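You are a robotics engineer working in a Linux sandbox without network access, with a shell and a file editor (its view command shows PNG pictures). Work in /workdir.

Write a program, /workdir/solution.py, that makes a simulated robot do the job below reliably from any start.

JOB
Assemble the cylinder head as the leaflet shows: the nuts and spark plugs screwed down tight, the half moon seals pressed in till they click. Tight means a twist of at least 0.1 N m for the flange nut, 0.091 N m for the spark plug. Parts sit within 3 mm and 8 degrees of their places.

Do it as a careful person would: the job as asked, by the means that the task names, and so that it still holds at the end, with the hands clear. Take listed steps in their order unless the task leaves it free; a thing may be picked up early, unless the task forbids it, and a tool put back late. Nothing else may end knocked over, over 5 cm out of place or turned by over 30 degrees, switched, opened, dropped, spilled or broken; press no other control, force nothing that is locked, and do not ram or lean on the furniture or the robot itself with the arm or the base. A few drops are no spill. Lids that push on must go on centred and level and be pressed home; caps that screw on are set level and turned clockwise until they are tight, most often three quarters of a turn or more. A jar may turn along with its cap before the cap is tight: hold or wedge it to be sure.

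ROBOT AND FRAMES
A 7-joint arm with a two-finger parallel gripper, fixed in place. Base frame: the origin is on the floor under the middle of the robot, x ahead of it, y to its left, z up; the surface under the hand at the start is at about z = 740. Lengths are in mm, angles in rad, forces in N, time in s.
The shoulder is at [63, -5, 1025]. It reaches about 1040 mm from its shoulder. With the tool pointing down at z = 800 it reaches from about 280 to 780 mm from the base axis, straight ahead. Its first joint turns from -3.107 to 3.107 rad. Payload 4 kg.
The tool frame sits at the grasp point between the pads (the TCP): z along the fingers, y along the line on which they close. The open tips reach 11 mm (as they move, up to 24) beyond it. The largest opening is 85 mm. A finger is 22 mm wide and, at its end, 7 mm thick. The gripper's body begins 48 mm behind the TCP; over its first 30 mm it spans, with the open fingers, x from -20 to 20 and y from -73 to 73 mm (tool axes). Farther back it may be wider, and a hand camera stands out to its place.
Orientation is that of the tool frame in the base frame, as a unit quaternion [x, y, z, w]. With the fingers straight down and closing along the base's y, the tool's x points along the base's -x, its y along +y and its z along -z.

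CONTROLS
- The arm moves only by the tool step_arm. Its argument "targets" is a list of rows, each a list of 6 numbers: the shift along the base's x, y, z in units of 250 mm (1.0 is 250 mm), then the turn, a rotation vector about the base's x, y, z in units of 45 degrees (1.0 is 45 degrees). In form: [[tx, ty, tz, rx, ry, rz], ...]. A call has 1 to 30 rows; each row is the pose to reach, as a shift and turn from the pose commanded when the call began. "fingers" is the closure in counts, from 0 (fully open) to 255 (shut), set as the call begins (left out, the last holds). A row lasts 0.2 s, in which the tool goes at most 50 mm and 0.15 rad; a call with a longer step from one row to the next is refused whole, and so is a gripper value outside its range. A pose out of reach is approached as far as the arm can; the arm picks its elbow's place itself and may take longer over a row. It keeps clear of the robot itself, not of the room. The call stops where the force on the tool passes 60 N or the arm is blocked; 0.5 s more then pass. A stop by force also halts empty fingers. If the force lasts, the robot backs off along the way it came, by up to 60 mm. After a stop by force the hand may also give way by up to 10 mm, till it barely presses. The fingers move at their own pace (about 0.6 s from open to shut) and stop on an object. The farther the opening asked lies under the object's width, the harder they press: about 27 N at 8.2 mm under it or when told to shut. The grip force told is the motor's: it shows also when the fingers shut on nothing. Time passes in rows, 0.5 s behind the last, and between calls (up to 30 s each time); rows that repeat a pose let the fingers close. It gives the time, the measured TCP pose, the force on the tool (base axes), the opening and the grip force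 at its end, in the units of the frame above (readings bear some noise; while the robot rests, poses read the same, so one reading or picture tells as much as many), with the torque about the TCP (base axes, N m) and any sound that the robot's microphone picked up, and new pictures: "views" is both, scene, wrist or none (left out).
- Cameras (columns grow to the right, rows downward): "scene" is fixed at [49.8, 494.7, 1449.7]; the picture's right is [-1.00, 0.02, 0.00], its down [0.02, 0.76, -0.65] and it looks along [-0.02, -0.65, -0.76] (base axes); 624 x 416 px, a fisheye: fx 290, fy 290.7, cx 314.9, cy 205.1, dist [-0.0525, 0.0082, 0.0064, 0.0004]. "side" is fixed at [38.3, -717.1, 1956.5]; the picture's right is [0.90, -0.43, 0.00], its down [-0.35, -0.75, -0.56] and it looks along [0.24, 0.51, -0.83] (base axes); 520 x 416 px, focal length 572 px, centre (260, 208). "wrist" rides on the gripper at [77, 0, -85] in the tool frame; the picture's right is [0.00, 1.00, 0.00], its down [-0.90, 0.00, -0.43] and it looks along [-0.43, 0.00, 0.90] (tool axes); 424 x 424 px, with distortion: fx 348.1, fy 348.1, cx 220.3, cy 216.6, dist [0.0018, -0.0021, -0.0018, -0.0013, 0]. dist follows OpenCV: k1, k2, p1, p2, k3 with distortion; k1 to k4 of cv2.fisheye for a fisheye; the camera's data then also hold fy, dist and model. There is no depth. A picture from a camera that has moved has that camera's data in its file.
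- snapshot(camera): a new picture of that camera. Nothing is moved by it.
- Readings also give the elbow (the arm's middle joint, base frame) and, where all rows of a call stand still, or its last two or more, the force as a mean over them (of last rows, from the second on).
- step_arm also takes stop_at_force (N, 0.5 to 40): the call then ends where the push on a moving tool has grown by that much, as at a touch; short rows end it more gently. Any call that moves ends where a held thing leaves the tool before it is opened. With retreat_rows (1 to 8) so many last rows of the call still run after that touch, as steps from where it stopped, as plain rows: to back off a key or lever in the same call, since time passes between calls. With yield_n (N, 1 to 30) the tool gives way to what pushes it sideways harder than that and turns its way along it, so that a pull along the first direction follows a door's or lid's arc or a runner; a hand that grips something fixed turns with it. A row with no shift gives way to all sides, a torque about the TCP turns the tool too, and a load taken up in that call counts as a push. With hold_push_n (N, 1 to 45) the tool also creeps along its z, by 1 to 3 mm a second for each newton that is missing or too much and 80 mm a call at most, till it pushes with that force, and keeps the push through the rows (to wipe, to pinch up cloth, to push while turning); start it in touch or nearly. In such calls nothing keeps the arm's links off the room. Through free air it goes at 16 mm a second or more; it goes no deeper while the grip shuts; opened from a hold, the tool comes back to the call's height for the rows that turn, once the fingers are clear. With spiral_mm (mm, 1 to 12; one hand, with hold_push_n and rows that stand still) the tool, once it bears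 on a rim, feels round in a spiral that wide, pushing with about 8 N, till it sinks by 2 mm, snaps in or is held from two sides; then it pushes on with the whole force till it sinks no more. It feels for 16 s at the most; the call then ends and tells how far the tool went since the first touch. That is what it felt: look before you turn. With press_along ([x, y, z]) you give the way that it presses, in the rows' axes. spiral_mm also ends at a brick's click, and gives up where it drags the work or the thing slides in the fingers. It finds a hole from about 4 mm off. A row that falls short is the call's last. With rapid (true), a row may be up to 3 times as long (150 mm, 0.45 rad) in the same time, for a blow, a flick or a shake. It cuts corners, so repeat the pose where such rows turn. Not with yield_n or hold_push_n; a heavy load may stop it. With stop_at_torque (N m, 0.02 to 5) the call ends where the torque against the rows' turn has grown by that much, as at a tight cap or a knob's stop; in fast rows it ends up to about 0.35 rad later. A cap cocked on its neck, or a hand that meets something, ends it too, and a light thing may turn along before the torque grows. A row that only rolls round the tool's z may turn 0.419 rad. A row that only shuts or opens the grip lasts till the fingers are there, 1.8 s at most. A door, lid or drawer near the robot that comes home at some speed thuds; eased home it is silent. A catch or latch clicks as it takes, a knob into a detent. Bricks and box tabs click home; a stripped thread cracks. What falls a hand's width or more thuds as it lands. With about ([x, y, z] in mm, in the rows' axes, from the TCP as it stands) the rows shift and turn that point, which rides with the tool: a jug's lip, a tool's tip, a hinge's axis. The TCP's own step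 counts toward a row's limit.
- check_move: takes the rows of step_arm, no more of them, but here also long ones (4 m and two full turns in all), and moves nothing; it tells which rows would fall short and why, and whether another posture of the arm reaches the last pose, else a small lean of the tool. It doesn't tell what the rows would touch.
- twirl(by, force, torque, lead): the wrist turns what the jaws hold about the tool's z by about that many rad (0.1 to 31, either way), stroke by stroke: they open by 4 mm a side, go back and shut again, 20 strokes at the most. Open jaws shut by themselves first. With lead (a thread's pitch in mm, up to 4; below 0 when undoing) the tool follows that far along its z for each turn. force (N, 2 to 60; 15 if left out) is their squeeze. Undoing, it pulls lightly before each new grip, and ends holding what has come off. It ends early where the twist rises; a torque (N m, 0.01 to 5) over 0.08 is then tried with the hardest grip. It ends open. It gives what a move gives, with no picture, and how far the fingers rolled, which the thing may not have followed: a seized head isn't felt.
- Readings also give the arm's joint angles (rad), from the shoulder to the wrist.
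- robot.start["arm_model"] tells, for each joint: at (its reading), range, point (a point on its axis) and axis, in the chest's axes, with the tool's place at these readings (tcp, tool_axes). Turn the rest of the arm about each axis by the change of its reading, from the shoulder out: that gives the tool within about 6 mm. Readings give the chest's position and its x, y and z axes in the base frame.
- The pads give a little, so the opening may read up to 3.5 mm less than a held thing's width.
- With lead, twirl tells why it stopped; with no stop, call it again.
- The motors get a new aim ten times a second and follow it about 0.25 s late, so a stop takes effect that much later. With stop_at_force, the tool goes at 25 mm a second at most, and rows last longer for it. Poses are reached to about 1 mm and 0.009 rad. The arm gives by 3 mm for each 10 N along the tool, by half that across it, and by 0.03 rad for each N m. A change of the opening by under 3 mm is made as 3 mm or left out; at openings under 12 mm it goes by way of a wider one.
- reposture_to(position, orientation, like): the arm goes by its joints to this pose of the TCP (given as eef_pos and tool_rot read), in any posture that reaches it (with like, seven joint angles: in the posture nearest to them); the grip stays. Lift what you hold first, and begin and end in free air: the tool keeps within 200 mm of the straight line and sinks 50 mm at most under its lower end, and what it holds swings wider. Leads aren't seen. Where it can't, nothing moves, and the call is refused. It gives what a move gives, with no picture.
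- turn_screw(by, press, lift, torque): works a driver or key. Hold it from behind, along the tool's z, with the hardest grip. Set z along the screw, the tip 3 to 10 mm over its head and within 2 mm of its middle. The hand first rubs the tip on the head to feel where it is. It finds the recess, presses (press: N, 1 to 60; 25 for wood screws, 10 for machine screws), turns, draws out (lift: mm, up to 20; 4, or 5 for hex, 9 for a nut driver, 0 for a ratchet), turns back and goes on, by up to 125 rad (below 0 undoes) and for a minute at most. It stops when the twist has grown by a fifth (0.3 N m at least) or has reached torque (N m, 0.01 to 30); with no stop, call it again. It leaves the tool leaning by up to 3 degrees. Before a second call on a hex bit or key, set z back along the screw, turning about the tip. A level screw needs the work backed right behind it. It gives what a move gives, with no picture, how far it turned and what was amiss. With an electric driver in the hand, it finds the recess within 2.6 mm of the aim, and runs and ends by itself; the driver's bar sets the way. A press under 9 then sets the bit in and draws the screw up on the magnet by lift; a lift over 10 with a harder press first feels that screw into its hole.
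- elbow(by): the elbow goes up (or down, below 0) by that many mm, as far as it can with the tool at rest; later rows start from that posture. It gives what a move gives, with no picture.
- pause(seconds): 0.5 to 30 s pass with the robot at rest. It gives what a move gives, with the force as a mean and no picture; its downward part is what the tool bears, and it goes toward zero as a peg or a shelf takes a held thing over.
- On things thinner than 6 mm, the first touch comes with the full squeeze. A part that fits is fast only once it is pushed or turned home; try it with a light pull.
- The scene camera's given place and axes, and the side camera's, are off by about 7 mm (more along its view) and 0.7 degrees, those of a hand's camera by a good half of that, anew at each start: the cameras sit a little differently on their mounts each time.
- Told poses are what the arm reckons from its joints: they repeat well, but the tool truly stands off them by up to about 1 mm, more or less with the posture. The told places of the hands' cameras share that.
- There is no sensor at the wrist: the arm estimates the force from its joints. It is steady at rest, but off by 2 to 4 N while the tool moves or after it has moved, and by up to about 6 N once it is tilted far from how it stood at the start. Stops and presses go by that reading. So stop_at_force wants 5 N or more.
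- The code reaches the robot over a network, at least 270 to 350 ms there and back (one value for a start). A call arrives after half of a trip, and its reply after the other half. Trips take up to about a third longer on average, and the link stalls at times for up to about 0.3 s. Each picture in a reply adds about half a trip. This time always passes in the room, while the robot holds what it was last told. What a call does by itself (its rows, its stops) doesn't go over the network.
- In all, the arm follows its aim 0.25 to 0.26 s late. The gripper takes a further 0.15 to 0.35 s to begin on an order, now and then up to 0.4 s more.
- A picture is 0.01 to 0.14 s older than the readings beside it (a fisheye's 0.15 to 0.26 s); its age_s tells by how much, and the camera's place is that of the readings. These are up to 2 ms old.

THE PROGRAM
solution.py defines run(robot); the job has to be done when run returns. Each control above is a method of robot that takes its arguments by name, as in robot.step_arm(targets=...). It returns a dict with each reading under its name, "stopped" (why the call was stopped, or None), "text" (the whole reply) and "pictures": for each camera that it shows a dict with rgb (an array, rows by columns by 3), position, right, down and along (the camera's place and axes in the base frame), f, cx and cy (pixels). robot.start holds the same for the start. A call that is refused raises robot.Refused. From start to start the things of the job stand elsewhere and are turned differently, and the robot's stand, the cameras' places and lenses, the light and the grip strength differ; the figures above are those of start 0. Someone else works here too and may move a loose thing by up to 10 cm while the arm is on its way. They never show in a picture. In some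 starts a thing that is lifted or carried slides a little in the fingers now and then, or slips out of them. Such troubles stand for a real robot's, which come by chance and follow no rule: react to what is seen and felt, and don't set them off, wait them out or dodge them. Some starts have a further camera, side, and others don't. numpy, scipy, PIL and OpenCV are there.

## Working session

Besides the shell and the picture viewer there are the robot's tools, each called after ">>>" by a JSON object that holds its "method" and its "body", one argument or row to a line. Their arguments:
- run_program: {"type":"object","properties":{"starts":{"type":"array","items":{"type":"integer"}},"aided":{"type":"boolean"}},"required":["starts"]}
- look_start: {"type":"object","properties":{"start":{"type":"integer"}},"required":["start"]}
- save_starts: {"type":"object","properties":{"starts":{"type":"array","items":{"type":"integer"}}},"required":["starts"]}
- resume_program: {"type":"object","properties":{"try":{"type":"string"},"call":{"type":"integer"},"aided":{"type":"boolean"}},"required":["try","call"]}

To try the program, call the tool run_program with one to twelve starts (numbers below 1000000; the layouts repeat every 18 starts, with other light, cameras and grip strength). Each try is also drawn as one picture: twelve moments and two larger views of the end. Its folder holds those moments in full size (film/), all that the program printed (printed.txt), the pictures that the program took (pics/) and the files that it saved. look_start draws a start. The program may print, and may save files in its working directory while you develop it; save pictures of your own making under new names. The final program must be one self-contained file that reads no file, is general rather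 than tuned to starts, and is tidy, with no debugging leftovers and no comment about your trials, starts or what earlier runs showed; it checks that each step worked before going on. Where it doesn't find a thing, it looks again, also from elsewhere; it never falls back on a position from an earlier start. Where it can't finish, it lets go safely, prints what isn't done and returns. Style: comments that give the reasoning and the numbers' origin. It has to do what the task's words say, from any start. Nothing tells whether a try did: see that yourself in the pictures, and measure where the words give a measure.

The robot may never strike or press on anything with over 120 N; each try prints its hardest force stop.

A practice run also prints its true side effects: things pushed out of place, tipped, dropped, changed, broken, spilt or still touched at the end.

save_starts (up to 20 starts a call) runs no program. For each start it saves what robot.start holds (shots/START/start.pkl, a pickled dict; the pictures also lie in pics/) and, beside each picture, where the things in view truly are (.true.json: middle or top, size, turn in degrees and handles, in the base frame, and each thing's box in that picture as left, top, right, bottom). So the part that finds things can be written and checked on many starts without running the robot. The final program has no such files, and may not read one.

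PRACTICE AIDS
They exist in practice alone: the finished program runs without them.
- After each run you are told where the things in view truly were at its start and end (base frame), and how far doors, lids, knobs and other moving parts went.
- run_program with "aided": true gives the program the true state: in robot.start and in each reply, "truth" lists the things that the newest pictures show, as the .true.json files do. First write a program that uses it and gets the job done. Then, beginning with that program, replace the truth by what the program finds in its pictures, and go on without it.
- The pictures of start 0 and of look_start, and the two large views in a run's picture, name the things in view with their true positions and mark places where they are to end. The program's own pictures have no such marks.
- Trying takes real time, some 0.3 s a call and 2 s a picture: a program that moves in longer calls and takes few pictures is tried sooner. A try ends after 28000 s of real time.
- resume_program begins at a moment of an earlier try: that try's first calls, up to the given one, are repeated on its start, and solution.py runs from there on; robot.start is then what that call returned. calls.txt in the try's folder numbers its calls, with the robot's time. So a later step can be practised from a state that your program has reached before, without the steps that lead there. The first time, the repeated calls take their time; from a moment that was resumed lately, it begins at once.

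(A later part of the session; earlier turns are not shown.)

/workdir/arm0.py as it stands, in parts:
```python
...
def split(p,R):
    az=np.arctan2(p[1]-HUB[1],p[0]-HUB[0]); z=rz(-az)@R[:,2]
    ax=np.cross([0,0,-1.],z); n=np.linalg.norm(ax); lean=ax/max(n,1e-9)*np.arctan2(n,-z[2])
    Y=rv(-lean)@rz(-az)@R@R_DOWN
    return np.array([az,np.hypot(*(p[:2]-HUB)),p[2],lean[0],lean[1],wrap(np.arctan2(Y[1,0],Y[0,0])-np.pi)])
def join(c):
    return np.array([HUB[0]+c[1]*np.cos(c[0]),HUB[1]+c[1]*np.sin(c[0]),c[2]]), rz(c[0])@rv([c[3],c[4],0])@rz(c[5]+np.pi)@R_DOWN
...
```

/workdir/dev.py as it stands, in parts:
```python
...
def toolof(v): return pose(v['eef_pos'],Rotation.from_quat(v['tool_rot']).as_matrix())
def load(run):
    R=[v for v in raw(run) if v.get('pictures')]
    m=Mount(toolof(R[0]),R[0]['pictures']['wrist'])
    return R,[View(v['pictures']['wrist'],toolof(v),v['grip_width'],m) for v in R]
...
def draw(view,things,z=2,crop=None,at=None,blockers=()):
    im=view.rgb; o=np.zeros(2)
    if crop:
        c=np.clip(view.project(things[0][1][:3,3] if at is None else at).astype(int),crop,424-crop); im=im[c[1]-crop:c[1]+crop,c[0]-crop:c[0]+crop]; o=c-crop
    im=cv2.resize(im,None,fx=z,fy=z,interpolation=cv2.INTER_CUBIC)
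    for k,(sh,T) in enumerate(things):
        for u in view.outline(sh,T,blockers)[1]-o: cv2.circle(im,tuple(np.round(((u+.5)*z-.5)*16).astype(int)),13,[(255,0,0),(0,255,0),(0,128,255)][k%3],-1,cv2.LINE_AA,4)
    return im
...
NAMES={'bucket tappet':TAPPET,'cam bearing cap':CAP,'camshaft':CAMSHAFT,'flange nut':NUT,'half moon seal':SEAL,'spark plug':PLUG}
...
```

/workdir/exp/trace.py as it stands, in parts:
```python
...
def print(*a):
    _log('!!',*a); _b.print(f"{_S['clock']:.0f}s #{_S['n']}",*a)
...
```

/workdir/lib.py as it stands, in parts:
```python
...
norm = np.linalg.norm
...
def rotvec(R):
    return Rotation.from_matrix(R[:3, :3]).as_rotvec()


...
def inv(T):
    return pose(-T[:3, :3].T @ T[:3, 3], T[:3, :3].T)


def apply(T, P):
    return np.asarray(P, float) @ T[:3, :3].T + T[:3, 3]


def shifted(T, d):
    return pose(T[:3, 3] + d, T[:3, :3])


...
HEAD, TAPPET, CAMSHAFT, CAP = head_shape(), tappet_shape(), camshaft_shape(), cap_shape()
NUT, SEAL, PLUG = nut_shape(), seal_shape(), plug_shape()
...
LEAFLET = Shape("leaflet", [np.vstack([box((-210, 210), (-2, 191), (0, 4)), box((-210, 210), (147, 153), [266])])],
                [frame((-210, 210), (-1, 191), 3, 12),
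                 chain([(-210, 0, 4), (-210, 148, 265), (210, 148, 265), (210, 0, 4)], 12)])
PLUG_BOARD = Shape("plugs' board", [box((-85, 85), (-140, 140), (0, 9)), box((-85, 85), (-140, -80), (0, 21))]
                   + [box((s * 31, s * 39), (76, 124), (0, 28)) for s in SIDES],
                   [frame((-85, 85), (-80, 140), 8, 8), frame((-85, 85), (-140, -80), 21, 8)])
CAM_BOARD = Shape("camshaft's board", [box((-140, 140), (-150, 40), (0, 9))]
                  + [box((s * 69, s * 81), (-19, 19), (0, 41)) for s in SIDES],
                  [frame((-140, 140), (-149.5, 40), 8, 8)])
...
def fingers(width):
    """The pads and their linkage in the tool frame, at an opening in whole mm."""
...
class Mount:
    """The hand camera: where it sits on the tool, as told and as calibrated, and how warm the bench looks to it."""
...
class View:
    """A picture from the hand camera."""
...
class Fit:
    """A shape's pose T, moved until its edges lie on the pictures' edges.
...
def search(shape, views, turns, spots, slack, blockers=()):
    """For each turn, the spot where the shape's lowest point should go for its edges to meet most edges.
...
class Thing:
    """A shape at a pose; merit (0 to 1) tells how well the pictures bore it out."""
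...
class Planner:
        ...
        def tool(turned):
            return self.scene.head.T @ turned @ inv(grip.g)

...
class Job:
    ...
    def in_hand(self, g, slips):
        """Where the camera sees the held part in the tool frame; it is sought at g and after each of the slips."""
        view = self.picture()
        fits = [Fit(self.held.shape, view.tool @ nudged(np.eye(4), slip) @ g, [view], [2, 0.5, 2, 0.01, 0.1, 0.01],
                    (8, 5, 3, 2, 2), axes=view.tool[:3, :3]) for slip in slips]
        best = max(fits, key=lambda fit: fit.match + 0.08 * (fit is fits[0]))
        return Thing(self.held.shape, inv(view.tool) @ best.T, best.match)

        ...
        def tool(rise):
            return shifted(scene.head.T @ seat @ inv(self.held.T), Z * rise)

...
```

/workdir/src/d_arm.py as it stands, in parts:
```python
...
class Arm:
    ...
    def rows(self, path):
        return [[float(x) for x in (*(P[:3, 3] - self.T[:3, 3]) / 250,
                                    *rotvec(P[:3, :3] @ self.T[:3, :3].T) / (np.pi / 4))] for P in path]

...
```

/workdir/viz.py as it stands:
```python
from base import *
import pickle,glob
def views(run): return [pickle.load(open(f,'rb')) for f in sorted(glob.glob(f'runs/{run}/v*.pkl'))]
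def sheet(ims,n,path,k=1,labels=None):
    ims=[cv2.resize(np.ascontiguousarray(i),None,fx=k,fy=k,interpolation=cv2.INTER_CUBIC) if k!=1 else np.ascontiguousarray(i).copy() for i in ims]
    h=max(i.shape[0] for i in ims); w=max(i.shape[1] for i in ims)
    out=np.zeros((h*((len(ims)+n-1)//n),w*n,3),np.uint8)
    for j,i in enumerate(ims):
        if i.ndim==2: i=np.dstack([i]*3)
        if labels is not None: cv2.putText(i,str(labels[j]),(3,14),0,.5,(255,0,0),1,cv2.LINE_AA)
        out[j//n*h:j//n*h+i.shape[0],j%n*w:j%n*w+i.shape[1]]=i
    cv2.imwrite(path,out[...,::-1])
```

```bash
cd /workdir/runs && cat > ../lg.sh <<'E'
#!/bin/bash
# lg.sh run first last : compact log between two call numbers
awk -v a=$2 -v b=$3 '/^#[0-9]+ /{n=substr($1,2)+0} n>=a&&n<=b' /workdir/runs/$1/log.txt | grep -v " settle<" | sed 's/  */ /g; s/stop_at_force/sf/; s/stopped in row [0-9]*: //; s/the force on the tool changed by as much as was asked/TOUCH/; s/ mean force.*\]$//; s/ ([0-9.]*s cpu)//; s/\[ /[/g; s/ \]/]/g; s/<fetch//; s/{.fingers.: 0} //' | grep -v "^ scan: *$" | cut -c1-${4:-190}
E
chmod +x ../lg.sh; ../lg.sh 011_start9 208 240; echo ======; ../lg.sh 011_start0 193 216; echo =====;  ../lg.sh 011_start14 186 208
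```

```text
#208 505s go<look<find 13 [-284.4 0.1 79.5] F [1.4 0.6 4.6] w 85.2 PIC
 review: was flange nut [460.6 292.3 754.8 -0.1 -0. 96.4] m2.00 TRUE d=[0.4 -0.3 -0.8] yaw -173.0 tilt 0 
 now flange nut [460.6 292.3 755.2 -0. 0. 35.8] m0.47 TRUE d=[0.4 -0.3 -1.2] yaw -173.0 tilt 0
 direct: (array([0. , 0. , 22.5, 180. , 0. , -0.]), 26)
#209 509s go<pick 13 {'fingers': 177} [-269.4 6. 58.7] F [-0.6 3.2 1.6] w 26.0 PIC
 fit pick flange nut n1 d=[0.2 0.2 0.1 -0. 0.3 -1.6] m0.41 seen124
#213 515s pick 6 {'sf': 8} [-269.9 6.1 12.9] F [0. 3.1 2.8] w 26.0 
#217 520s jaws<pick 1 {'fingers': 252} [-269.9 5.8 13.6] F [1.4 1.7 0.4] w 13.3 PIC
 in_hand: [-2.3 -0. 2. -0.1 -7.8 -0.1] m0.45 TRUE d=[0.4 -0.5 -0.2] yaw -173.0 tilt 0
#218 521s pick 3 [-270.4 5.4 43.8] F [1.1 2.2 -1.4] w 13.3 
!! the hand can't get to the flange nut's place
#219 523s recover 3 [-269.8 5.4 74.1] F [-0.3 2.1 1.3] w 0.0 the held thing left the tool
!! the flange nut is not in the jaws
#220 528s go<look<find 21 [267.7 -184.8 68.6] F [1.3 2.2 1.5] w 84.9 PIC
#221 532s go<look<find 13 [275.6 -199.6 70.8] F [-0.4 2.1 2.9] w 84.9 PIC
 review: was flange nut [280.4 -259.4 744.6 -172.9 -7.7 13.7] m0.43 TRUE d=[-0.4 0.4 0.4] yaw -137.0 tilt 0 
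 now flange nut [280.2 -258.9 746.3 0.5 3.8 12.2] m0.50 TRUE d=[-0.2 -0.1 -1.3] yaw -137.0 tilt 0
 direct: None
 restaging: (array([7.1, 0. , 21.8, 180. , 4.2, 0.]), 26, np.float64(0.9394273587239703), array([0.85, 0.07, 27.78]))
#222 535s go<pick 11 {'fingers': 177} [273.3 -200. 48.9] F [1.8 2. 2.6] w 26.0 PIC
 fit pick flange nut n1 d=[-0. 0.1 0.1 0. 0.3 -0.9] m0.49 seen124
#226 541s pick 6 {'sf': 8} [273.6 -206.7 3.9] F [1.4 1.2 3.] w 26.0 
#230 546s jaws<pick 1 {'fingers': 252} [273.5 -206.8 4.1] F [3.1 0.6 2.7] w 12.7 PIC
 in_hand: [-0.9 -0. 1.4 0. 2.3 0.2] m0.58 TRUE d=[0.1 0.4 -0.3] yaw -137.0 tilt 0
#231 548s pick 3 [273.4 -206.5 34.7] F [0.8 2.4 -1.1] w 12.7 
 putting_down: [455.3 288.5 777. 180. 4. 36.1]
#232 555s go<put_down 30 [-265. -2. 36.9] F [0.9 1.4 3.5] w 12.7 
#233 556s go<put_down 1 [-266. -0.2 36.7] F [1.6 0.3 2.3] w 12.7 
#234 558s put_down 7 {'sf': 7} [-265.8 -0.4 24.1] F [1.5 1.1 1.8] w 12.7 TOUCH
#235 559s jaws<release<put_down 1 {'fingers': 177} [-265.8 -0.5 24.6] F [1.5 1.2 2.] w 26.0
#236 560s release<put_down 3 [-266.6 2.2 70.] F [1.5 1.9 0.6] w 26.0 
#237 562s go<look<find 2 [-269.2 7.1 92.3] F [1.9 1.4 0.7] w 85.2 PIC
#238 566s go<look<find 13 [-285. -0.1 90.8] F [1.6 2.1 3.5] w 85.2 PIC
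 review: was flange nut [460.5 292.4 766.4 0.1 -0.2 36.1] m2.00 TRUE d=[0.5 -0.4 -1.4] yaw -114.0 tilt 0 
 now flange nut [459.7 292.5 756.6 -0. -0. 32.9] m0.33 TRUE d=[0.3 -0.5 -2.6] yaw -174.0 tilt 0
 direct: (array([0. , 0. , 22.5, 180. , 0. , -0.]), 26)
#239 570s go<pick 13 {'fingers': 177} [-269.9 5. 59.9] F [1.6 1.5 2.] w 26.4 PIC
 fit pick flange nut n1 d=[0.3 -0.2 0.1 0.2 -0.4 0.6] m0.37 seen124
======
#193 654s jaws<pick 1 {'fingers': 252} [-369.6 -48.1 12.6] F [-0.2 0.3 -1.7] w 12.9 PIC
 in_hand: [-0. 0.1 -0.3 0.1 0.4 -0.1] m0.89 TRUE d=[0.6 -1.1 -0.] yaw -53.0 tilt 0
#194 655s pick 3 [-370. -48.3 42.5] F [0.2 -0.1 -2.5] w 12.9 
#195 657s go<set_in 17 [-369. -48.5 110.9] F [-0.3 -0.1 -1.8] w 0.0 PIC the held thing left the tool
!! the flange nut is not in the jaws
#196 658s recover 2 [-369.2 -48.6 141.4] F [0.4 0.3 -1.9] w 0.0 
#197 661s go<look<find 12 [-456.3 42.2 70.5] F [-0.6 -0.3 -1.9] w 85.3 PIC
#198 665s go<look<find 13 [-450.3 27.7 69.4] F [1.5 -0.4 -0.6] w 85.3 PIC
 scan: bearing cap [253.3 -427. 750.6 -4.1 1. 102.2] m0.29 TRUE d=[120.7 383. 96.4] yaw -83.0 tilt 0
 review: was flange nut [375.2 -425.1 745.1 178.4 -13.6 -2.8] m0.74 TRUE d=[-1.2 -0.9 -0.1] yaw -72.0 tilt 0 
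 now flange nut [373.4 -424.9 746. 0. 0. 18.4] m0.75 TRUE d=[0.6 -1.1 -1.] yaw -72.0 tilt 0
 direct: (array([0. , 0. , 22.5, 180. , 0. , -60.]), 26)
#199 670s go<pick 11 {'fingers': 177} [-455.4 44.3 47.9] F [1. -1.5 -0.4] w 25.8 PIC
 fit pick flange nut n1 d=[0.1 -0.2 0.1 0.2 0. 0.4] m0.75 seen126
#203 676s pick 5 {'sf': 8} [-454.1 44. 3.6] F [-0.6 -0. -0.7] w 25.8 
#207 681s jaws<pick 1 {'fingers': 252} [-454.1 43.3 2.3] F [0. -0. -0.7] w 12.9 PIC
 in_hand: [-0.1 0.1 -0.6 0.2 -0.4 0.] m0.88 TRUE d=[-0.1 -1.7 -0.] yaw -72.0 tilt 0
#208 683s pick 3 [-454.2 43. 33.6] F [0.8 0.3 -2.4] w 12.9 
#209 686s go<set_in 19 [-272. 34.2 151.] F [-0.7 -0.6 -2.] w 0.0 PIC heard: thud the held thing left the tool
!! the flange nut is not in the jaws
#210 688s recover 2 [-272.2 34.4 181.4] F [-0.4 0.2 -1.9] w 0.0 
#211 691s go<look<find 11 [-133.4 -163.5 70.3] F [0.5 -0.3 -0.8] w 85.3 PIC
#212 694s go<look<find 13 [-149. -159.9 69.] F [0.3 -0.4 -1.3] w 85.3 PIC
 review: was flange nut [541. -81.9 744.4 -2.5 1.5 -7.7] m0.65 TRUE d=[-0. -1.1 0.6] yaw 86.0 tilt 0 
 now flange nut [540. -82.6 746.2 0. -0. 55.] m0.76 TRUE d=[1. -0.4 -1.2] yaw 86.0 tilt 0
 direct: (array([0. , 0. , 22.5, 180. , 0. , -60.]), 26)
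#213 699s go<pick 17 {'fingers': 177} [-133.7 -160.1 49.1] F [-0.3 0.4 -1.] w 25.8 PIC
 fit pick flange nut n1 d=[0.1 0. 0.1 0.2 0. 0.9] m0.75 seen126
=====
#186 458s go<look<measure_head 10 [87.3 22.7 242.1] F [-0.8 0.9 0.5] w 85.2 PIC
#187 462s go<look<measure_head 17 [49.1 -1.7 243.7] F [0.8 1. 0.9] w 85.2 PIC
 fit measure_head cylinder head n2 d=[-0. -0.1 -0.2 -0. 0. -0.] m0.68 seen690
 fit measure_head cylinder head n1 d=[-0. -0. -0. -0. 0. 0.] m0.64 seen388
 fit measure_head cylinder head n1 d=[0. 0. 0. -0. -0. -0.] m0.73 seen302
 measure_head: [393.8 421.3 740.4 -0.1 -0. -33.6] TRUE d=[-0.9 -0.8 0.] yaw -34.0 tilt 0
 examine: bearing cap [-1.3 0.3 1.2 -0.5 8.5 0.1] TRUE d=[-0.4 0. -0.5] yaw -34.0 tilt 0
#188 467s go<look<find 20 [295.9 -96.1 81.3] F [0.7 -0.1 0.7] w 85.2 PIC
#189 472s go<look<find 17 [294.9 -96.5 81.6] F [0.4 -0.7 -0.] w 85.2 PIC
 review: was flange nut [586.7 177.9 755. 0.3 1.9 46.5] m0.66 TRUE d=[0.3 0.1 -1.] yaw -45.0 tilt 0 
 now flange nut [586.6 178.2 755.2 0. 0. 44.5] m0.69 TRUE d=[0.4 -0.2 -1.2] yaw -45.0 tilt 0
 direct: (array([-0. , -0. , 22.5, 180. , 0. , -0.]), 26)
#190 477s go<pick 19 {'fingers': 177} [295. -96. 57.9] F [0.6 0.4 0.5] w 26.1 PIC
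 fit pick flange nut n1 d=[0.2 0.1 0.1 0.1 0.4 1.] m0.66 seen127
#192 480s pick 5 {'sf': 8} [295.5 -95.7 12.9] F [-0.8 0.4 0.9] w 26.1 
#196 485s jaws<pick 1 {'fingers': 252} [294.7 -96.2 12.7] F [-0.6 -0.2 -0.2] w 0.0 PIC
#197 487s jaws<pick 1 {'fingers': 177} [294.7 -96.2 12.9] F [-0.8 -0.2 -0.2] w 26.1
!! the jaws did not shut on the flange nut as they should
#198 488s recover 3 [295. -95.6 43.6] F [-0.3 1.1 -1.4] w 26.1 
#199 490s go<look<find 3 [295.1 -97. 81.2] F [-0.8 -0.9 -1.4] w 85.2 PIC
#200 495s go<look<find 17 [295.3 -96.8 81.2] F [0.8 -0.7 0.3] w 85.2 PIC
 scan: flange nut [504.5 202.7 754.9 1.1 -0.3 44.6] m0.66 TRUE d=[0.5 0.3 -0.9] yaw -46.0 tilt 0
 review: was flange nut [586.6 178.2 755.2 0. 0. 44.5] m0.69 TRUE d=[-1.6 -80.2 -1.2] yaw 170.0 tilt 0 
 now None
#201 500s go<look<search_near 18 [341.1 -44.6 221.] F [0. 0.9 -0.1] w 85.2 PIC
#202 504s go<look<search_near 17 [228.1 -81.7 221.2] F [0.4 0.3 1.2] w 85.2 PIC
#203 509s go<look<find 18 [213.4 -121.2 80.1] F [0.8 0.9 0.8] w 85.2 PIC
#204 513s go<look<find 13 [225.5 -127.4 80.5] F [0.3 1. 0.3] w 85.2 PIC
 review: was flange nut [504.5 202.7 754.9 1.1 -0.3 44.6] m0.66 TRUE d=[0.5 0.3 -0.9] yaw -46.0 tilt 0 
 now flange nut [504.8 202.9 755.1 0. 0. 44.2] m0.65 TRUE d=[0.2 0.1 -1.1] yaw -46.0 tilt 0
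 direct: (array([-0. , -0. , 22.5, 180. , 0. , -0.]), 26)
#205 518s go<pick 19 {'fingers': 177} [213.4 -120.8 57.4] F [0.3 -1.2 1.] w 26.4 PIC
 fit pick flange nut n1 d=[0. -0.4 0.1 0.1 0.5 -0.9] m0.66 seen126
```

```bash
cd /workdir/runs && cat > ../hands.py <<'E'
import sys,re,numpy as np
for run in sys.argv[1:]:
    L=open(f'/workdir/runs/{run}/log.txt').read().split('\n'); last=None; ref=None; out=[]
    for l in L:
        if l.startswith('#'): last=l
        m=re.match(r'\s+in_hand.*?: \[(.*?)\] m([\d.]+)(?: TRUE d=\[(.*?)\] yaw \S+ tilt (\d+))?',l)
        if m:
            v=np.array(m[1].split(),float); w=re.search(r' w ([\d.]+)',last)[1]; t=np.array(m[3].split(),float) if m[3] else np.zeros(3)
            if 'pick' in last: ref=(v,m[2],t)
            else: out.append(f"{last.split()[0]} w{w} ref {ref[0][[0,2,4]]} m{ref[1]} delta {(v-ref[0])[[0,2,4]].round(1)} m{m[2]} true {t} dz {t[2]-ref[2][2]:.1f} tilt {m[4]}")
    print(run); print('\n'.join(re.sub(' +',' ',o) for o in out))
E
python ../hands.py 011_start{0,5,13,14,9}
```

```text
011_start0
#27 w27.5 ref [-0.7 -0.4 -0.4] m0.72 delta [ 0. -0.3 -0.6] m0.78 true [ 0.6 -0.7 -0.2] dz -0.5 tilt 0
#46 w27.9 ref [-0.4 -0.3 -0.7] m0.75 delta [ 0. -0.2 -0.4] m0.65 true [ 1.5 -1.1 -0.4] dz -0.5 tilt 1
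#67 w27.9 ref [-0.3 -1.1 -1.1] m0.78 delta [0. 0.1 0.3] m0.75 true [1.5 0.2 1.1] dz 0.4 tilt 0
#88 w27.9 ref [-0.5 -0.4 -0.3] m0.75 delta [ 0. -0.1 -0.2] m0.72 true [ 1.5 0.2 -0. ] dz -0.2 tilt 0
#109 w6.1 ref [-0.5 -0.4 -3.8] m0.74 delta [0. 0. 0.9] m0.81 true [ 0.7 -0.3 -0.5] dz -0.7 tilt 1
#130 w68.0 ref [-0.1 -0.4 0.4] m0.75 delta [-0.1 -0.1 -0.3] m0.78 true [ 1.2 -1.8 0.5] dz 0.1 tilt 0
#151 w68.0 ref [-0.4 -0.7 -0.2] m0.79 delta [-0.2 0.2 1.9] m0.71 true [1.1 0.7 1.2] dz 0.7 tilt 1
#172 w12.9 ref [-0.1 -0.5 -0.1] m0.85 delta [-0.3 0.3 -0.6] m0.79 true [ 1.1 -0.7 -0.1] dz -0.1 tilt 0
#223 w13.3 ref [-0.1 -0.2 -0.4] m0.89 delta [ 0.1 -0.3 -1.3] m0.78 true [ 1.5 -1. -0.9] dz -0.7 tilt 1
#259 w12.9 ref [-0.1 -0.3 -0.3] m0.89 delta [ 0.3 -0.6 -0.7] m0.91 true [ 1.1 -0.5 -1. ] dz -0.7 tilt 0
#282 w12.9 ref [-2.6 2. -5.4] m0.72 delta [ 1.8 -3.8 4.2] m0.90 true [ 0.5 -0.7 1.4] dz 1.5 tilt 0
#305 w14.3 ref [-1.7 1.6 -0.7] m0.54 delta [-0.8 0.8 -0.8] m0.59 true [ 0.2 -0.9 0. ] dz -0.1 tilt 0
#346 w14.3 ref [-0.7 -0.6 -5.7] m0.43 delta [-2.2 1.9 4.2] m0.61 true [0.3 0.6 0.7] dz 0.0 tilt 1
#370 w10.5 ref [-0. -0.8 -0.5] m0.51 delta [-0.1 -0.1 -0.3] m0.53 true [ 0.6 -0.3 0.3] dz 0.2 tilt 0
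#393 w10.5 ref [ 0. -0.1 -0.4] m0.59 delta [-0.1 -0.1 0. ] m0.62 true [ 1.2 0.4 -0.5] dz -0.7 tilt 0
011_start5
#28 w27.7 ref [-0.7 0.3 -0.3] m0.74 delta [ 0. -0.2 -0.2] m0.74 true [ 0.3 -0.1 -2.9] dz -0.4 tilt 0
#47 w27.7 ref [-0.2 -0.1 0.3] m0.75 delta [-0.2 0.1 -0.3] m0.74 true [ 0.5 1.3 -1.6] dz 0.4 tilt 0
#81 w27.7 ref [-0.1 -0. 0.3] m0.74 delta [ 0.1 -0.4 -0.6] m0.73 true [ 0.4 -0.6 -2.3] dz -0.3 tilt 1
#103 w27.7 ref [-0.6 0. -0.6] m0.78 delta [ 0.1 -0.4 -0.4] m0.67 true [ 0.2 -0.2 -1.7] dz 0.1 tilt 0
#124 w5.9 ref [-0. -0.4 -3.5] m0.72 delta [ 0. 0. -0.7] m0.81 true [ 1.1 0.2 -1.9] dz 0.0 tilt 1
#153 w68.0 ref [-0.2 -0.3 0.1] m0.79 delta [-0.5 0.6 0.9] m0.72 true [ 0.5 0.9 -2.2] dz -0.2 tilt 1
#173 w68.0 ref [-1.2 -0.4 -0.2] m0.79 delta [-0.2 0. 1. ] m0.78 true [ 0.4 0.7 -1.7] dz 0.1 tilt 1
#192 w13.2 ref [-0.3 -0.2 0.1] m0.88 delta [ 0. -0.1 -0.4] m0.85 true [ 0.8 0.9 -2.4] dz -0.1 tilt 1
#215 w12.9 ref [ 0. -0.2 -0.3] m0.80 delta [ 0.1 -0.2 -0.3] m0.91 true [ 0.1 0.6 -3.1] dz -0.2 tilt 0
#239 w12.9 ref [-0.3 0.2 0.2] m0.86 delta [-0.2 0.1 0. ] m0.71 true [ 0.6 0.1 -3.5] dz -0.7 tilt 0
#261 w12.9 ref [ 0.2 0.1 -0.1] m0.88 delta [-0.1 0. -0.1] m0.77 true [ 1.1 0.1 -3.1] dz 0.6 tilt 0
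#300 w14.3 ref [-1.2 2. -5. ] m0.50 delta [-0.4 0.5 -2. ] m0.53 true [ 0.4 0.5 -3. ] dz -0.5 tilt 1
#325 w14.3 ref [-1.2 1.3 -7. ] m0.60 delta [-0.2 1.6 -0.2] m0.58 true [ 0.4 0.1 -3.7] dz -1.7 tilt 0
#348 w10.4 ref [-0.4 -0.9 -0.5] m0.46 delta [ 0.8 -1.4 -1.4] m0.60 true [ 0.5 0.5 -2.1] dz -0.4 tilt 1
#371 w10.4 ref [-0.4 0.3 -0.1] m0.57 delta [ 1.3 -1. -1.1] m0.44 true [ 0.7 0.5 -3.1] dz -0.8 tilt 0
011_start13
#30 w27.7 ref [ 0.1 -1. 0. ] m0.73 delta [-0.6 0.5 -0.6] m0.73 true [ 0.6 -0.2 1.2] dz 0.2 tilt 0
#60 w28.1 ref [-0.4 -0. -0.3] m0.73 delta [ 0.2 -0.5 -0.1] m0.61 true [ 0.9 -0.9 0.3] dz -0.2 tilt 0
#81 w27.7 ref [-0.4 0.5 0. ] m0.71 delta [ 0. -0.4 -0.8] m0.64 true [ 0.9 -0.5 0.5] dz 0.2 tilt 1
#100 w27.7 ref [-0.7 0.7 -0.6] m0.69 delta [ 0.3 2.7 -0.3] m0.69 true [ 0.4 -0.3 -3.5] dz -3.7 tilt 0
#123 w27.7 ref [-0.3 -0.1 -0.4] m0.69 delta [ 0. -0.1 -0.3] m0.64 true [-0. -0.6 0.9] dz 0.1 tilt 1
#144 w6.1 ref [-0.1 -0.2 -3.1] m0.62 delta [0.2 0.1 0.6] m0.78 true [ 0.4 -0.6 0.3] dz -0.8 tilt 0
#163 w68.0 ref [-0.3 -0.5 1. ] m0.78 delta [-0.2 1.1 -1.2] m0.71 true [ 0.1 -0.7 0. ] dz -1.4 tilt 1
#184 w68.0 ref [-0.3 -0.9 0.6] m0.76 delta [-0.4 0.1 -1. ] m0.83 true [ 0.4 -1.2 1.5] dz -0.1 tilt 1
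#201 w13.3 ref [-0.2 -0.2 0.1] m0.79 delta [-0.5 0.7 -1.3] m0.67 true [ 0.8 -0.4 0. ] dz -0.5 tilt 1
#223 w12.9 ref [-0.4 0.2 -0.5] m0.81 delta [-0.3 0.4 0.2] m0.70 true [ 0.7 -0.9 -0.1] dz -0.9 tilt 1
#247 w12.9 ref [-0.5 0.2 -0.1] m0.84 delta [-0.2 0.1 -1.2] m0.77 true [-0.2 -0.6 0.3] dz -0.5 tilt 1
#271 w13.3 ref [-0.3 0. -1.7] m0.73 delta [-0.3 0.4 0.8] m0.71 true [-0.1 -0.7 0.4] dz -0.4 tilt 1
#311 w14.4 ref [-1. 0.1 -5.9] m0.51 delta [-0.4 0.5 -0.2] m0.55 true [ 0.8 -0.5 1.4] dz 0.0 tilt 2
#350 w14.4 ref [-0.3 -0.7 -5.9] m0.52 delta [-0.4 0.5 -0.2] m0.51 true [ 0.5 -0.4 2. ] dz 0.6 tilt 1
#375 w10.3 ref [-0.3 -0.5 -0.7] m0.48 delta [ 0.5 -1.2 -1. ] m0.57 true [ 1.1 -0.7 0.3] dz -0.5 tilt 0
#397 w10.3 ref [ 0.3 -0.3 -0.7] m0.49 delta [ 0.7 -1.5 -1.5] m0.50 true [ 0.3 -0.5 -0.7] dz -1.0 tilt 0
011_start14
#28 w27.6 ref [-0.2 -0.1 -0.1] m0.62 delta [-0.5 0.4 -0.5] m0.66 true [ 0.1 -0.2 -0.6] dz -0.3 tilt 0
#63 w27.9 ref [-1.2 0.5 -1. ] m0.67 delta [-0.1 0.2 0.2] m0.64 true [ 0.2 0.1 -0.1] dz 0.4 tilt 1
#84 w27.3 ref [ 0.1 -0.5 -0.4] m0.66 delta [-0.1 2.9 0.1] m0.79 true [-0.3 -0.5 -2.5] dz -2.5 tilt 0
#103 w27.6 ref [-0.1 -0.4 0. ] m0.68 delta [-0.4 1.6 0.3] m0.63 true [ 0.1 0.5 -1.5] dz -1.4 tilt 0
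#124 w6.0 ref [-0.6 -0. -1.1] m0.68 delta [0.1 0. 0.1] m0.73 true [ 0.1 0. -0.1] dz -0.4 tilt 0
#162 w68.1 ref [-0.3 -0. 0.3] m0.72 delta [-0.5 0.5 0.6] m0.73 true [-0.9 0.3 0.1] dz 0.3 tilt 0
#179 w68.1 ref [-0.9 -0.5 0.5] m0.74 delta [ 0.1 -0.4 -0.4] m0.77 true [ 0.1 -0.2 0.5] dz -0.2 tilt 1
#215 w12.9 ref [-0.4 -0.1 0.4] m0.75 delta [-0.4 0.6 -2.1] m0.75 true [-0.2 -0.2 -0.3] dz -0.2 tilt 0
#254 w12.9 ref [0.1 0.2 0.3] m0.78 delta [-0.2 0. -2.2] m0.71 true [ 0.2 -0.2 -0.7] dz 0.1 tilt 0
011_start9
#26 w27.6 ref [ 0.3 -0.7 -0.4] m0.65 delta [-1.1 2.6 0.8] m0.48 true [ 0.2 -0.3 -2.5] dz -1.9 tilt 0
#47 w27.9 ref [ 0.8 -1.5 0.4] m0.66 delta [-1.4 1.8 -0.1] m0.56 true [ 0. -0.4 -0.4] dz 0.3 tilt 0
#68 w27.9 ref [ 0.8 -1.2 -0.2] m0.63 delta [-1. 1.4 -0.2] m0.65 true [-0.3 0.2 -0.1] dz 0.4 tilt 1
#89 w27.6 ref [ 0.5 -0.9 -0.1] m0.67 delta [-0.7 0.8 -0.2] m0.48 true [-0.1 0.3 -0.4] dz 0.0 tilt 0
#110 w5.9 ref [ 0.2 -0.4 -0.6] m0.46 delta [-0.1 0.1 -0.8] m0.58 true [ 0.4 -0.7 0.7] dz 0.0 tilt 0
#145 w67.9 ref [-1.1 0.4 2.1] m0.55 delta [ 0.3 -0.6 -0.5] m0.57 true [-0.4 0.3 0. ] dz -0.3 tilt 0
#166 w67.9 ref [-0.8 0. -0.2] m0.55 delta [-0.1 -0.4 -1.2] m0.70 true [0.5 0.3 0.8] dz 0.7 tilt 1
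```

```bash
cd /workdir && cat >> dev.py <<'E'
SH={s.name:s for s in (HEAD,LEAFLET,PLUG_BOARD,CAM_BOARD,*NAMES.values())}
def rec(run,n,m=None):
    """a traced picture: (reply, view)"""
    r=pickle.load(open(f'/workdir/runs/{run}/v{n:04d}.pkl','rb'))
    if m is None:
        m=Mount(toolof(r),r['pictures']['wrist']); m.T=r['mount']; m.wood=r['wood']
    return r,View(r['pictures']['wrist'],toolof(r),r['grip_width'],m)
def numbers(run): return sorted(int(f[-8:-4]) for f in glob.glob(f'/workdir/runs/{run}/v[0-9][0-9][0-9][0-9].pkl'))
def things(r): return [Thing(SH[n],T,k) for n,T,k in r['things']]
def trueof(r,shape,p):
    L=[t for t in r.get('truth',[]) if NAMES.get(t['name']) is shape]
    return min(L,key=lambda t:norm(t['centre']-p)) if L else None
E
cat > t13.py <<'E'
from dev import *
ims=[]; rows=[]
for s in (0,3,5,9,13,14):
    run=f'011_start{s}'; ref=None
    for n in numbers(run):
        r,v=rec(run,n)
        if r['tag'].startswith('jaws<pick'): ref=(r,v)
        if r['tag'].startswith('go<set_in') and r['held'] and r['grip_width']>3:
            sh,g=SH[r['held'][0]],r['held'][1]; out=[]; T=g
            for rr,vv in (ref,(r,v)):
                F=[Fit(sh,vv.tool@shifted(T,Z*d),[vv],[.25,.3,4,.01,.03,.01],(6,4,2,2),axes=vv.tool[:3,:3]) for d in ((0,) if rr is ref[0] else (0,3,6))]
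                f=max(F,key=lambda f:f.match+.05*(f is F[0])); T=inv(vv.tool)@f.T
                t=trueof(rr,sh,apply(vv.tool,g[:3,3])); out.append((T,f.match,apply(inv(vv.tool),t['centre'])))
                if sh in (SEAL,PLUG,CAMSHAFT) and s in(5,13) and len(ims)<20 and (sh is SEAL or s==5): ims.append(draw(vv,[(sh,f.T)],2,80,apply(vv.tool,[0,0,20])))
            d=out[1][0][:3,3]-out[0][0][:3,3]; rows.append((sh.name,d[2],(out[1][2]-out[0][2])[2],d[0],np.degrees(rotvec(out[1][0]@inv(out[0][0]))[1]),out[1][1]))
for name in SH:
    R=np.array([r[1:] for r in rows if r[0]==name])
    if len(R): print(name,'dz',R[:,0].round(1),'\n  true',R[:,1].round(1),'\n  dx',abs(R[:,2]).max().round(1),'rot',abs(R[:,3]).max().round(1),'m',R[:,4].min().round(2))
sheet(ims,6,'tmp/a.png',1)
E
python t13.py; ./lg.sh 011_start13 205 212 330;  ./lg.sh 011_start13 379 384 330
```

```text
tappet dz [-0.1 -0.1  0.2 -0.   0.2  0.3  0.   0.2 -0.1  0.1 -0.3 -0.2  1.9  0.8  0.6  0.3  0.3  3.5 -0.2 -0.3  3.   0.   0.2 -0.1  0.4  3.   1.4] 
  true [  0.5   0.5  -0.4   0.2  -0.1  -0.    0.1   0.1   0.3  -0.4   0.3  -0.1   1.9  -0.3  -0.4   0.   -0.2 134.    0.2  -0.2   3.7  -0.1   0.3 126.   -0.4   2.5   1.4] 
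  dx 0.3 rot 1.2 m 0.1
bearing cap dz [-0.1 -0.1  0.2 -0.2  0.5  0.  -0.1 -0.4  1.1  0.1  0.4 -0.4] 
  true [-0.1 -0.7  0.1 -0.   0.2 -0.1  0.3 -0.7  1.4  0.1 -0.2  0.2] 
  dx 0.4 rot 2.4 m 0.56
camshaft dz [0.  0.1 0.  0.1 0.1 0.1] 
  true [ 0.7  0.4 -0.  -0.   0.8  0.4] 
  dx 0.3 rot 0.2 m 0.57
flange nut dz [ 0.1 -0.2 -0.4 -1.5  0.2 -0.3  0.  -0.1  0.1 -0.1  0.2  0.1  0.1  0.2  0.3 -0.2] 
  true [ 0.1  0.7  0.7 -1.5  0.2 -0.2  0.1  0.2  0.7 -0.6  0.5  0.9  0.5  0.4  0.2 -0.1] 
  dx 0.1 rot 1.6 m 0.61
half moon seal dz [-0.1 -0.1  0.3  1.5  0.   0.2] 
  true [ 0.1  0.1  0.5  1.7  0.1 -0.6] 
  dx 0.2 rot 1.4 m 0.47
spark plug dz [-0.3 -0.2 -0.5  1.  -0.6 -0.4] 
  true [-0.2  0.7  0.4  0.8  0.5  1. ] 
  dx 0.0 rot 0.8 m 0.47
#205 518s set_in 3 {'sf': 6} [-74.4 -25.1 127.6] F [1.3 -1. 1.3] w 13.3 TOUCH
#206 583s tighten twirl {'by': 31, 'torque': 0.15, 'lead': 1.25} [-74.3 -24.9 124.9] F [0.7 -0.3 1.3] w 21.3 mean force: [-0.39, -0.81, 1.22] fingers rolled: 16.057 strokes: 6
#207 654s tighten twirl {'by': 31, 'torque': 0.15, 'lead': 1.25} [-73.7 -24.5 121.8] F [0.8 -1.7 0.3] w 21.3 mean force: [-1.83, -0.78, 0.14] fingers rolled: 15.708 strokes: 6
#208 693s tighten twirl {'by': 31, 'torque': 0.15, 'lead': 1.25} [-74.3 -25.2 120.2] F [0.8 -2.7 1.1] w 21.3 mean force: [-2.55, -0.94, 1.24] fingers rolled: 5.62 strokes: 4 stopped: the twist at the wrist rose to the torque asked for
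#209 695s tighten 3 [-74. -25.8 164.9] F [-0.3 0.5 -0.3] w 21.3 
#210 700s go<look<measure_head 21 [-108.5 -30.6 224.6] F [0.2 -2. -1.5] w 85.1 
#211 703s go<look<measure_head 12 [-128.7 -24.4 248.4] F [0.9 -2.4 0.4] w 85.1 PIC
#212 707s go<look<measure_head 13 [-76.1 4. 257.7] F [0.2 -0.9 -0.1] w 85.1 PIC
 fit measure_head cylinder head n2 d=[0.4 -0.1 -0.2 -0. 0. 0.] m0.70 seen849
 fit measure_head cylinder head n1 d=[-0. -0. -0. -0. 0. -0.] m0.66 seen487
 fit measure_head cylinder head n1 d=[-0. 0. 0. -0. -0. 0.] m0.72 seen362
 measure_head: [460. -56.3 739.4 -0.1 0.1 -85.2] TRUE d=[0.3 -0.7 1.] yaw -85.0 tilt 0
 examine: flange nut [0.3 -0.2 0. -0.6 -1.8 -12.2] TRUE d=[0.9 -0.3 0.9] yaw -128.0 tilt 0
#379 1579s set_in 5 {'sf': 6} [-59.4 -86.6 89.7] F [2.5 -3.2 -0.8] w 10.3 TOUCH
#380 1644s tighten twirl {'by': 31, 'torque': 0.135, 'lead': 1.25} [-59. -85.7 86.3] F [0.7 -0.3 0.] w 16.0 mean force: [-0.46, -0.76, 0.04] fingers rolled: 16.93 strokes: 6
#381 1694s tighten twirl {'by': 31, 'torque': 0.135, 'lead': 1.25} [-59.4 -85.7 85.8] F [1.2 -1.5 1.2] w 17.1 mean force: [-1.26, -1.29, 1.13] fingers rolled: 8.133 strokes: 5 stopped: the twist at the wrist rose to the torque asked for
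#382 1696s tighten 4 [-60. -86.3 130.4] F [0.8 -3. 1.1] w 17.1 
#383 1698s go<look<measure_head 6 [-5.8 -86.8 214.2] F [0.4 -1.3 0.4] w 84.7 PIC
#384 1702s go<look<measure_head 13 [-62. -57.4 222.3] F [-0.4 -1. 0.4] w 84.7 PIC
 fit measure_head cylinder head n2 d=[0.3 -0.2 0.1 0. -0. -0.] m0.69 seen487
 fit measure_head cylinder head n1 d=[-0. -0. -0. 0. 0. 0.] m0.73 seen246
 fit measure_head cylinder head n1 d=[0. -0. 0. 0. -0. -0.] m0.66 seen241
 measure_head: [459.8 -56.1 739.6 -0.1 0.1 -85.3] TRUE d=[0.4 -0.9 0.9] yaw -85.0 tilt 0
 examine: spark plug [0.1 -0.1 -0.3 0.2 -0.1 35.2] TRUE d=[0.5 -0.5 0.3] yaw -139.0 tilt 0
```

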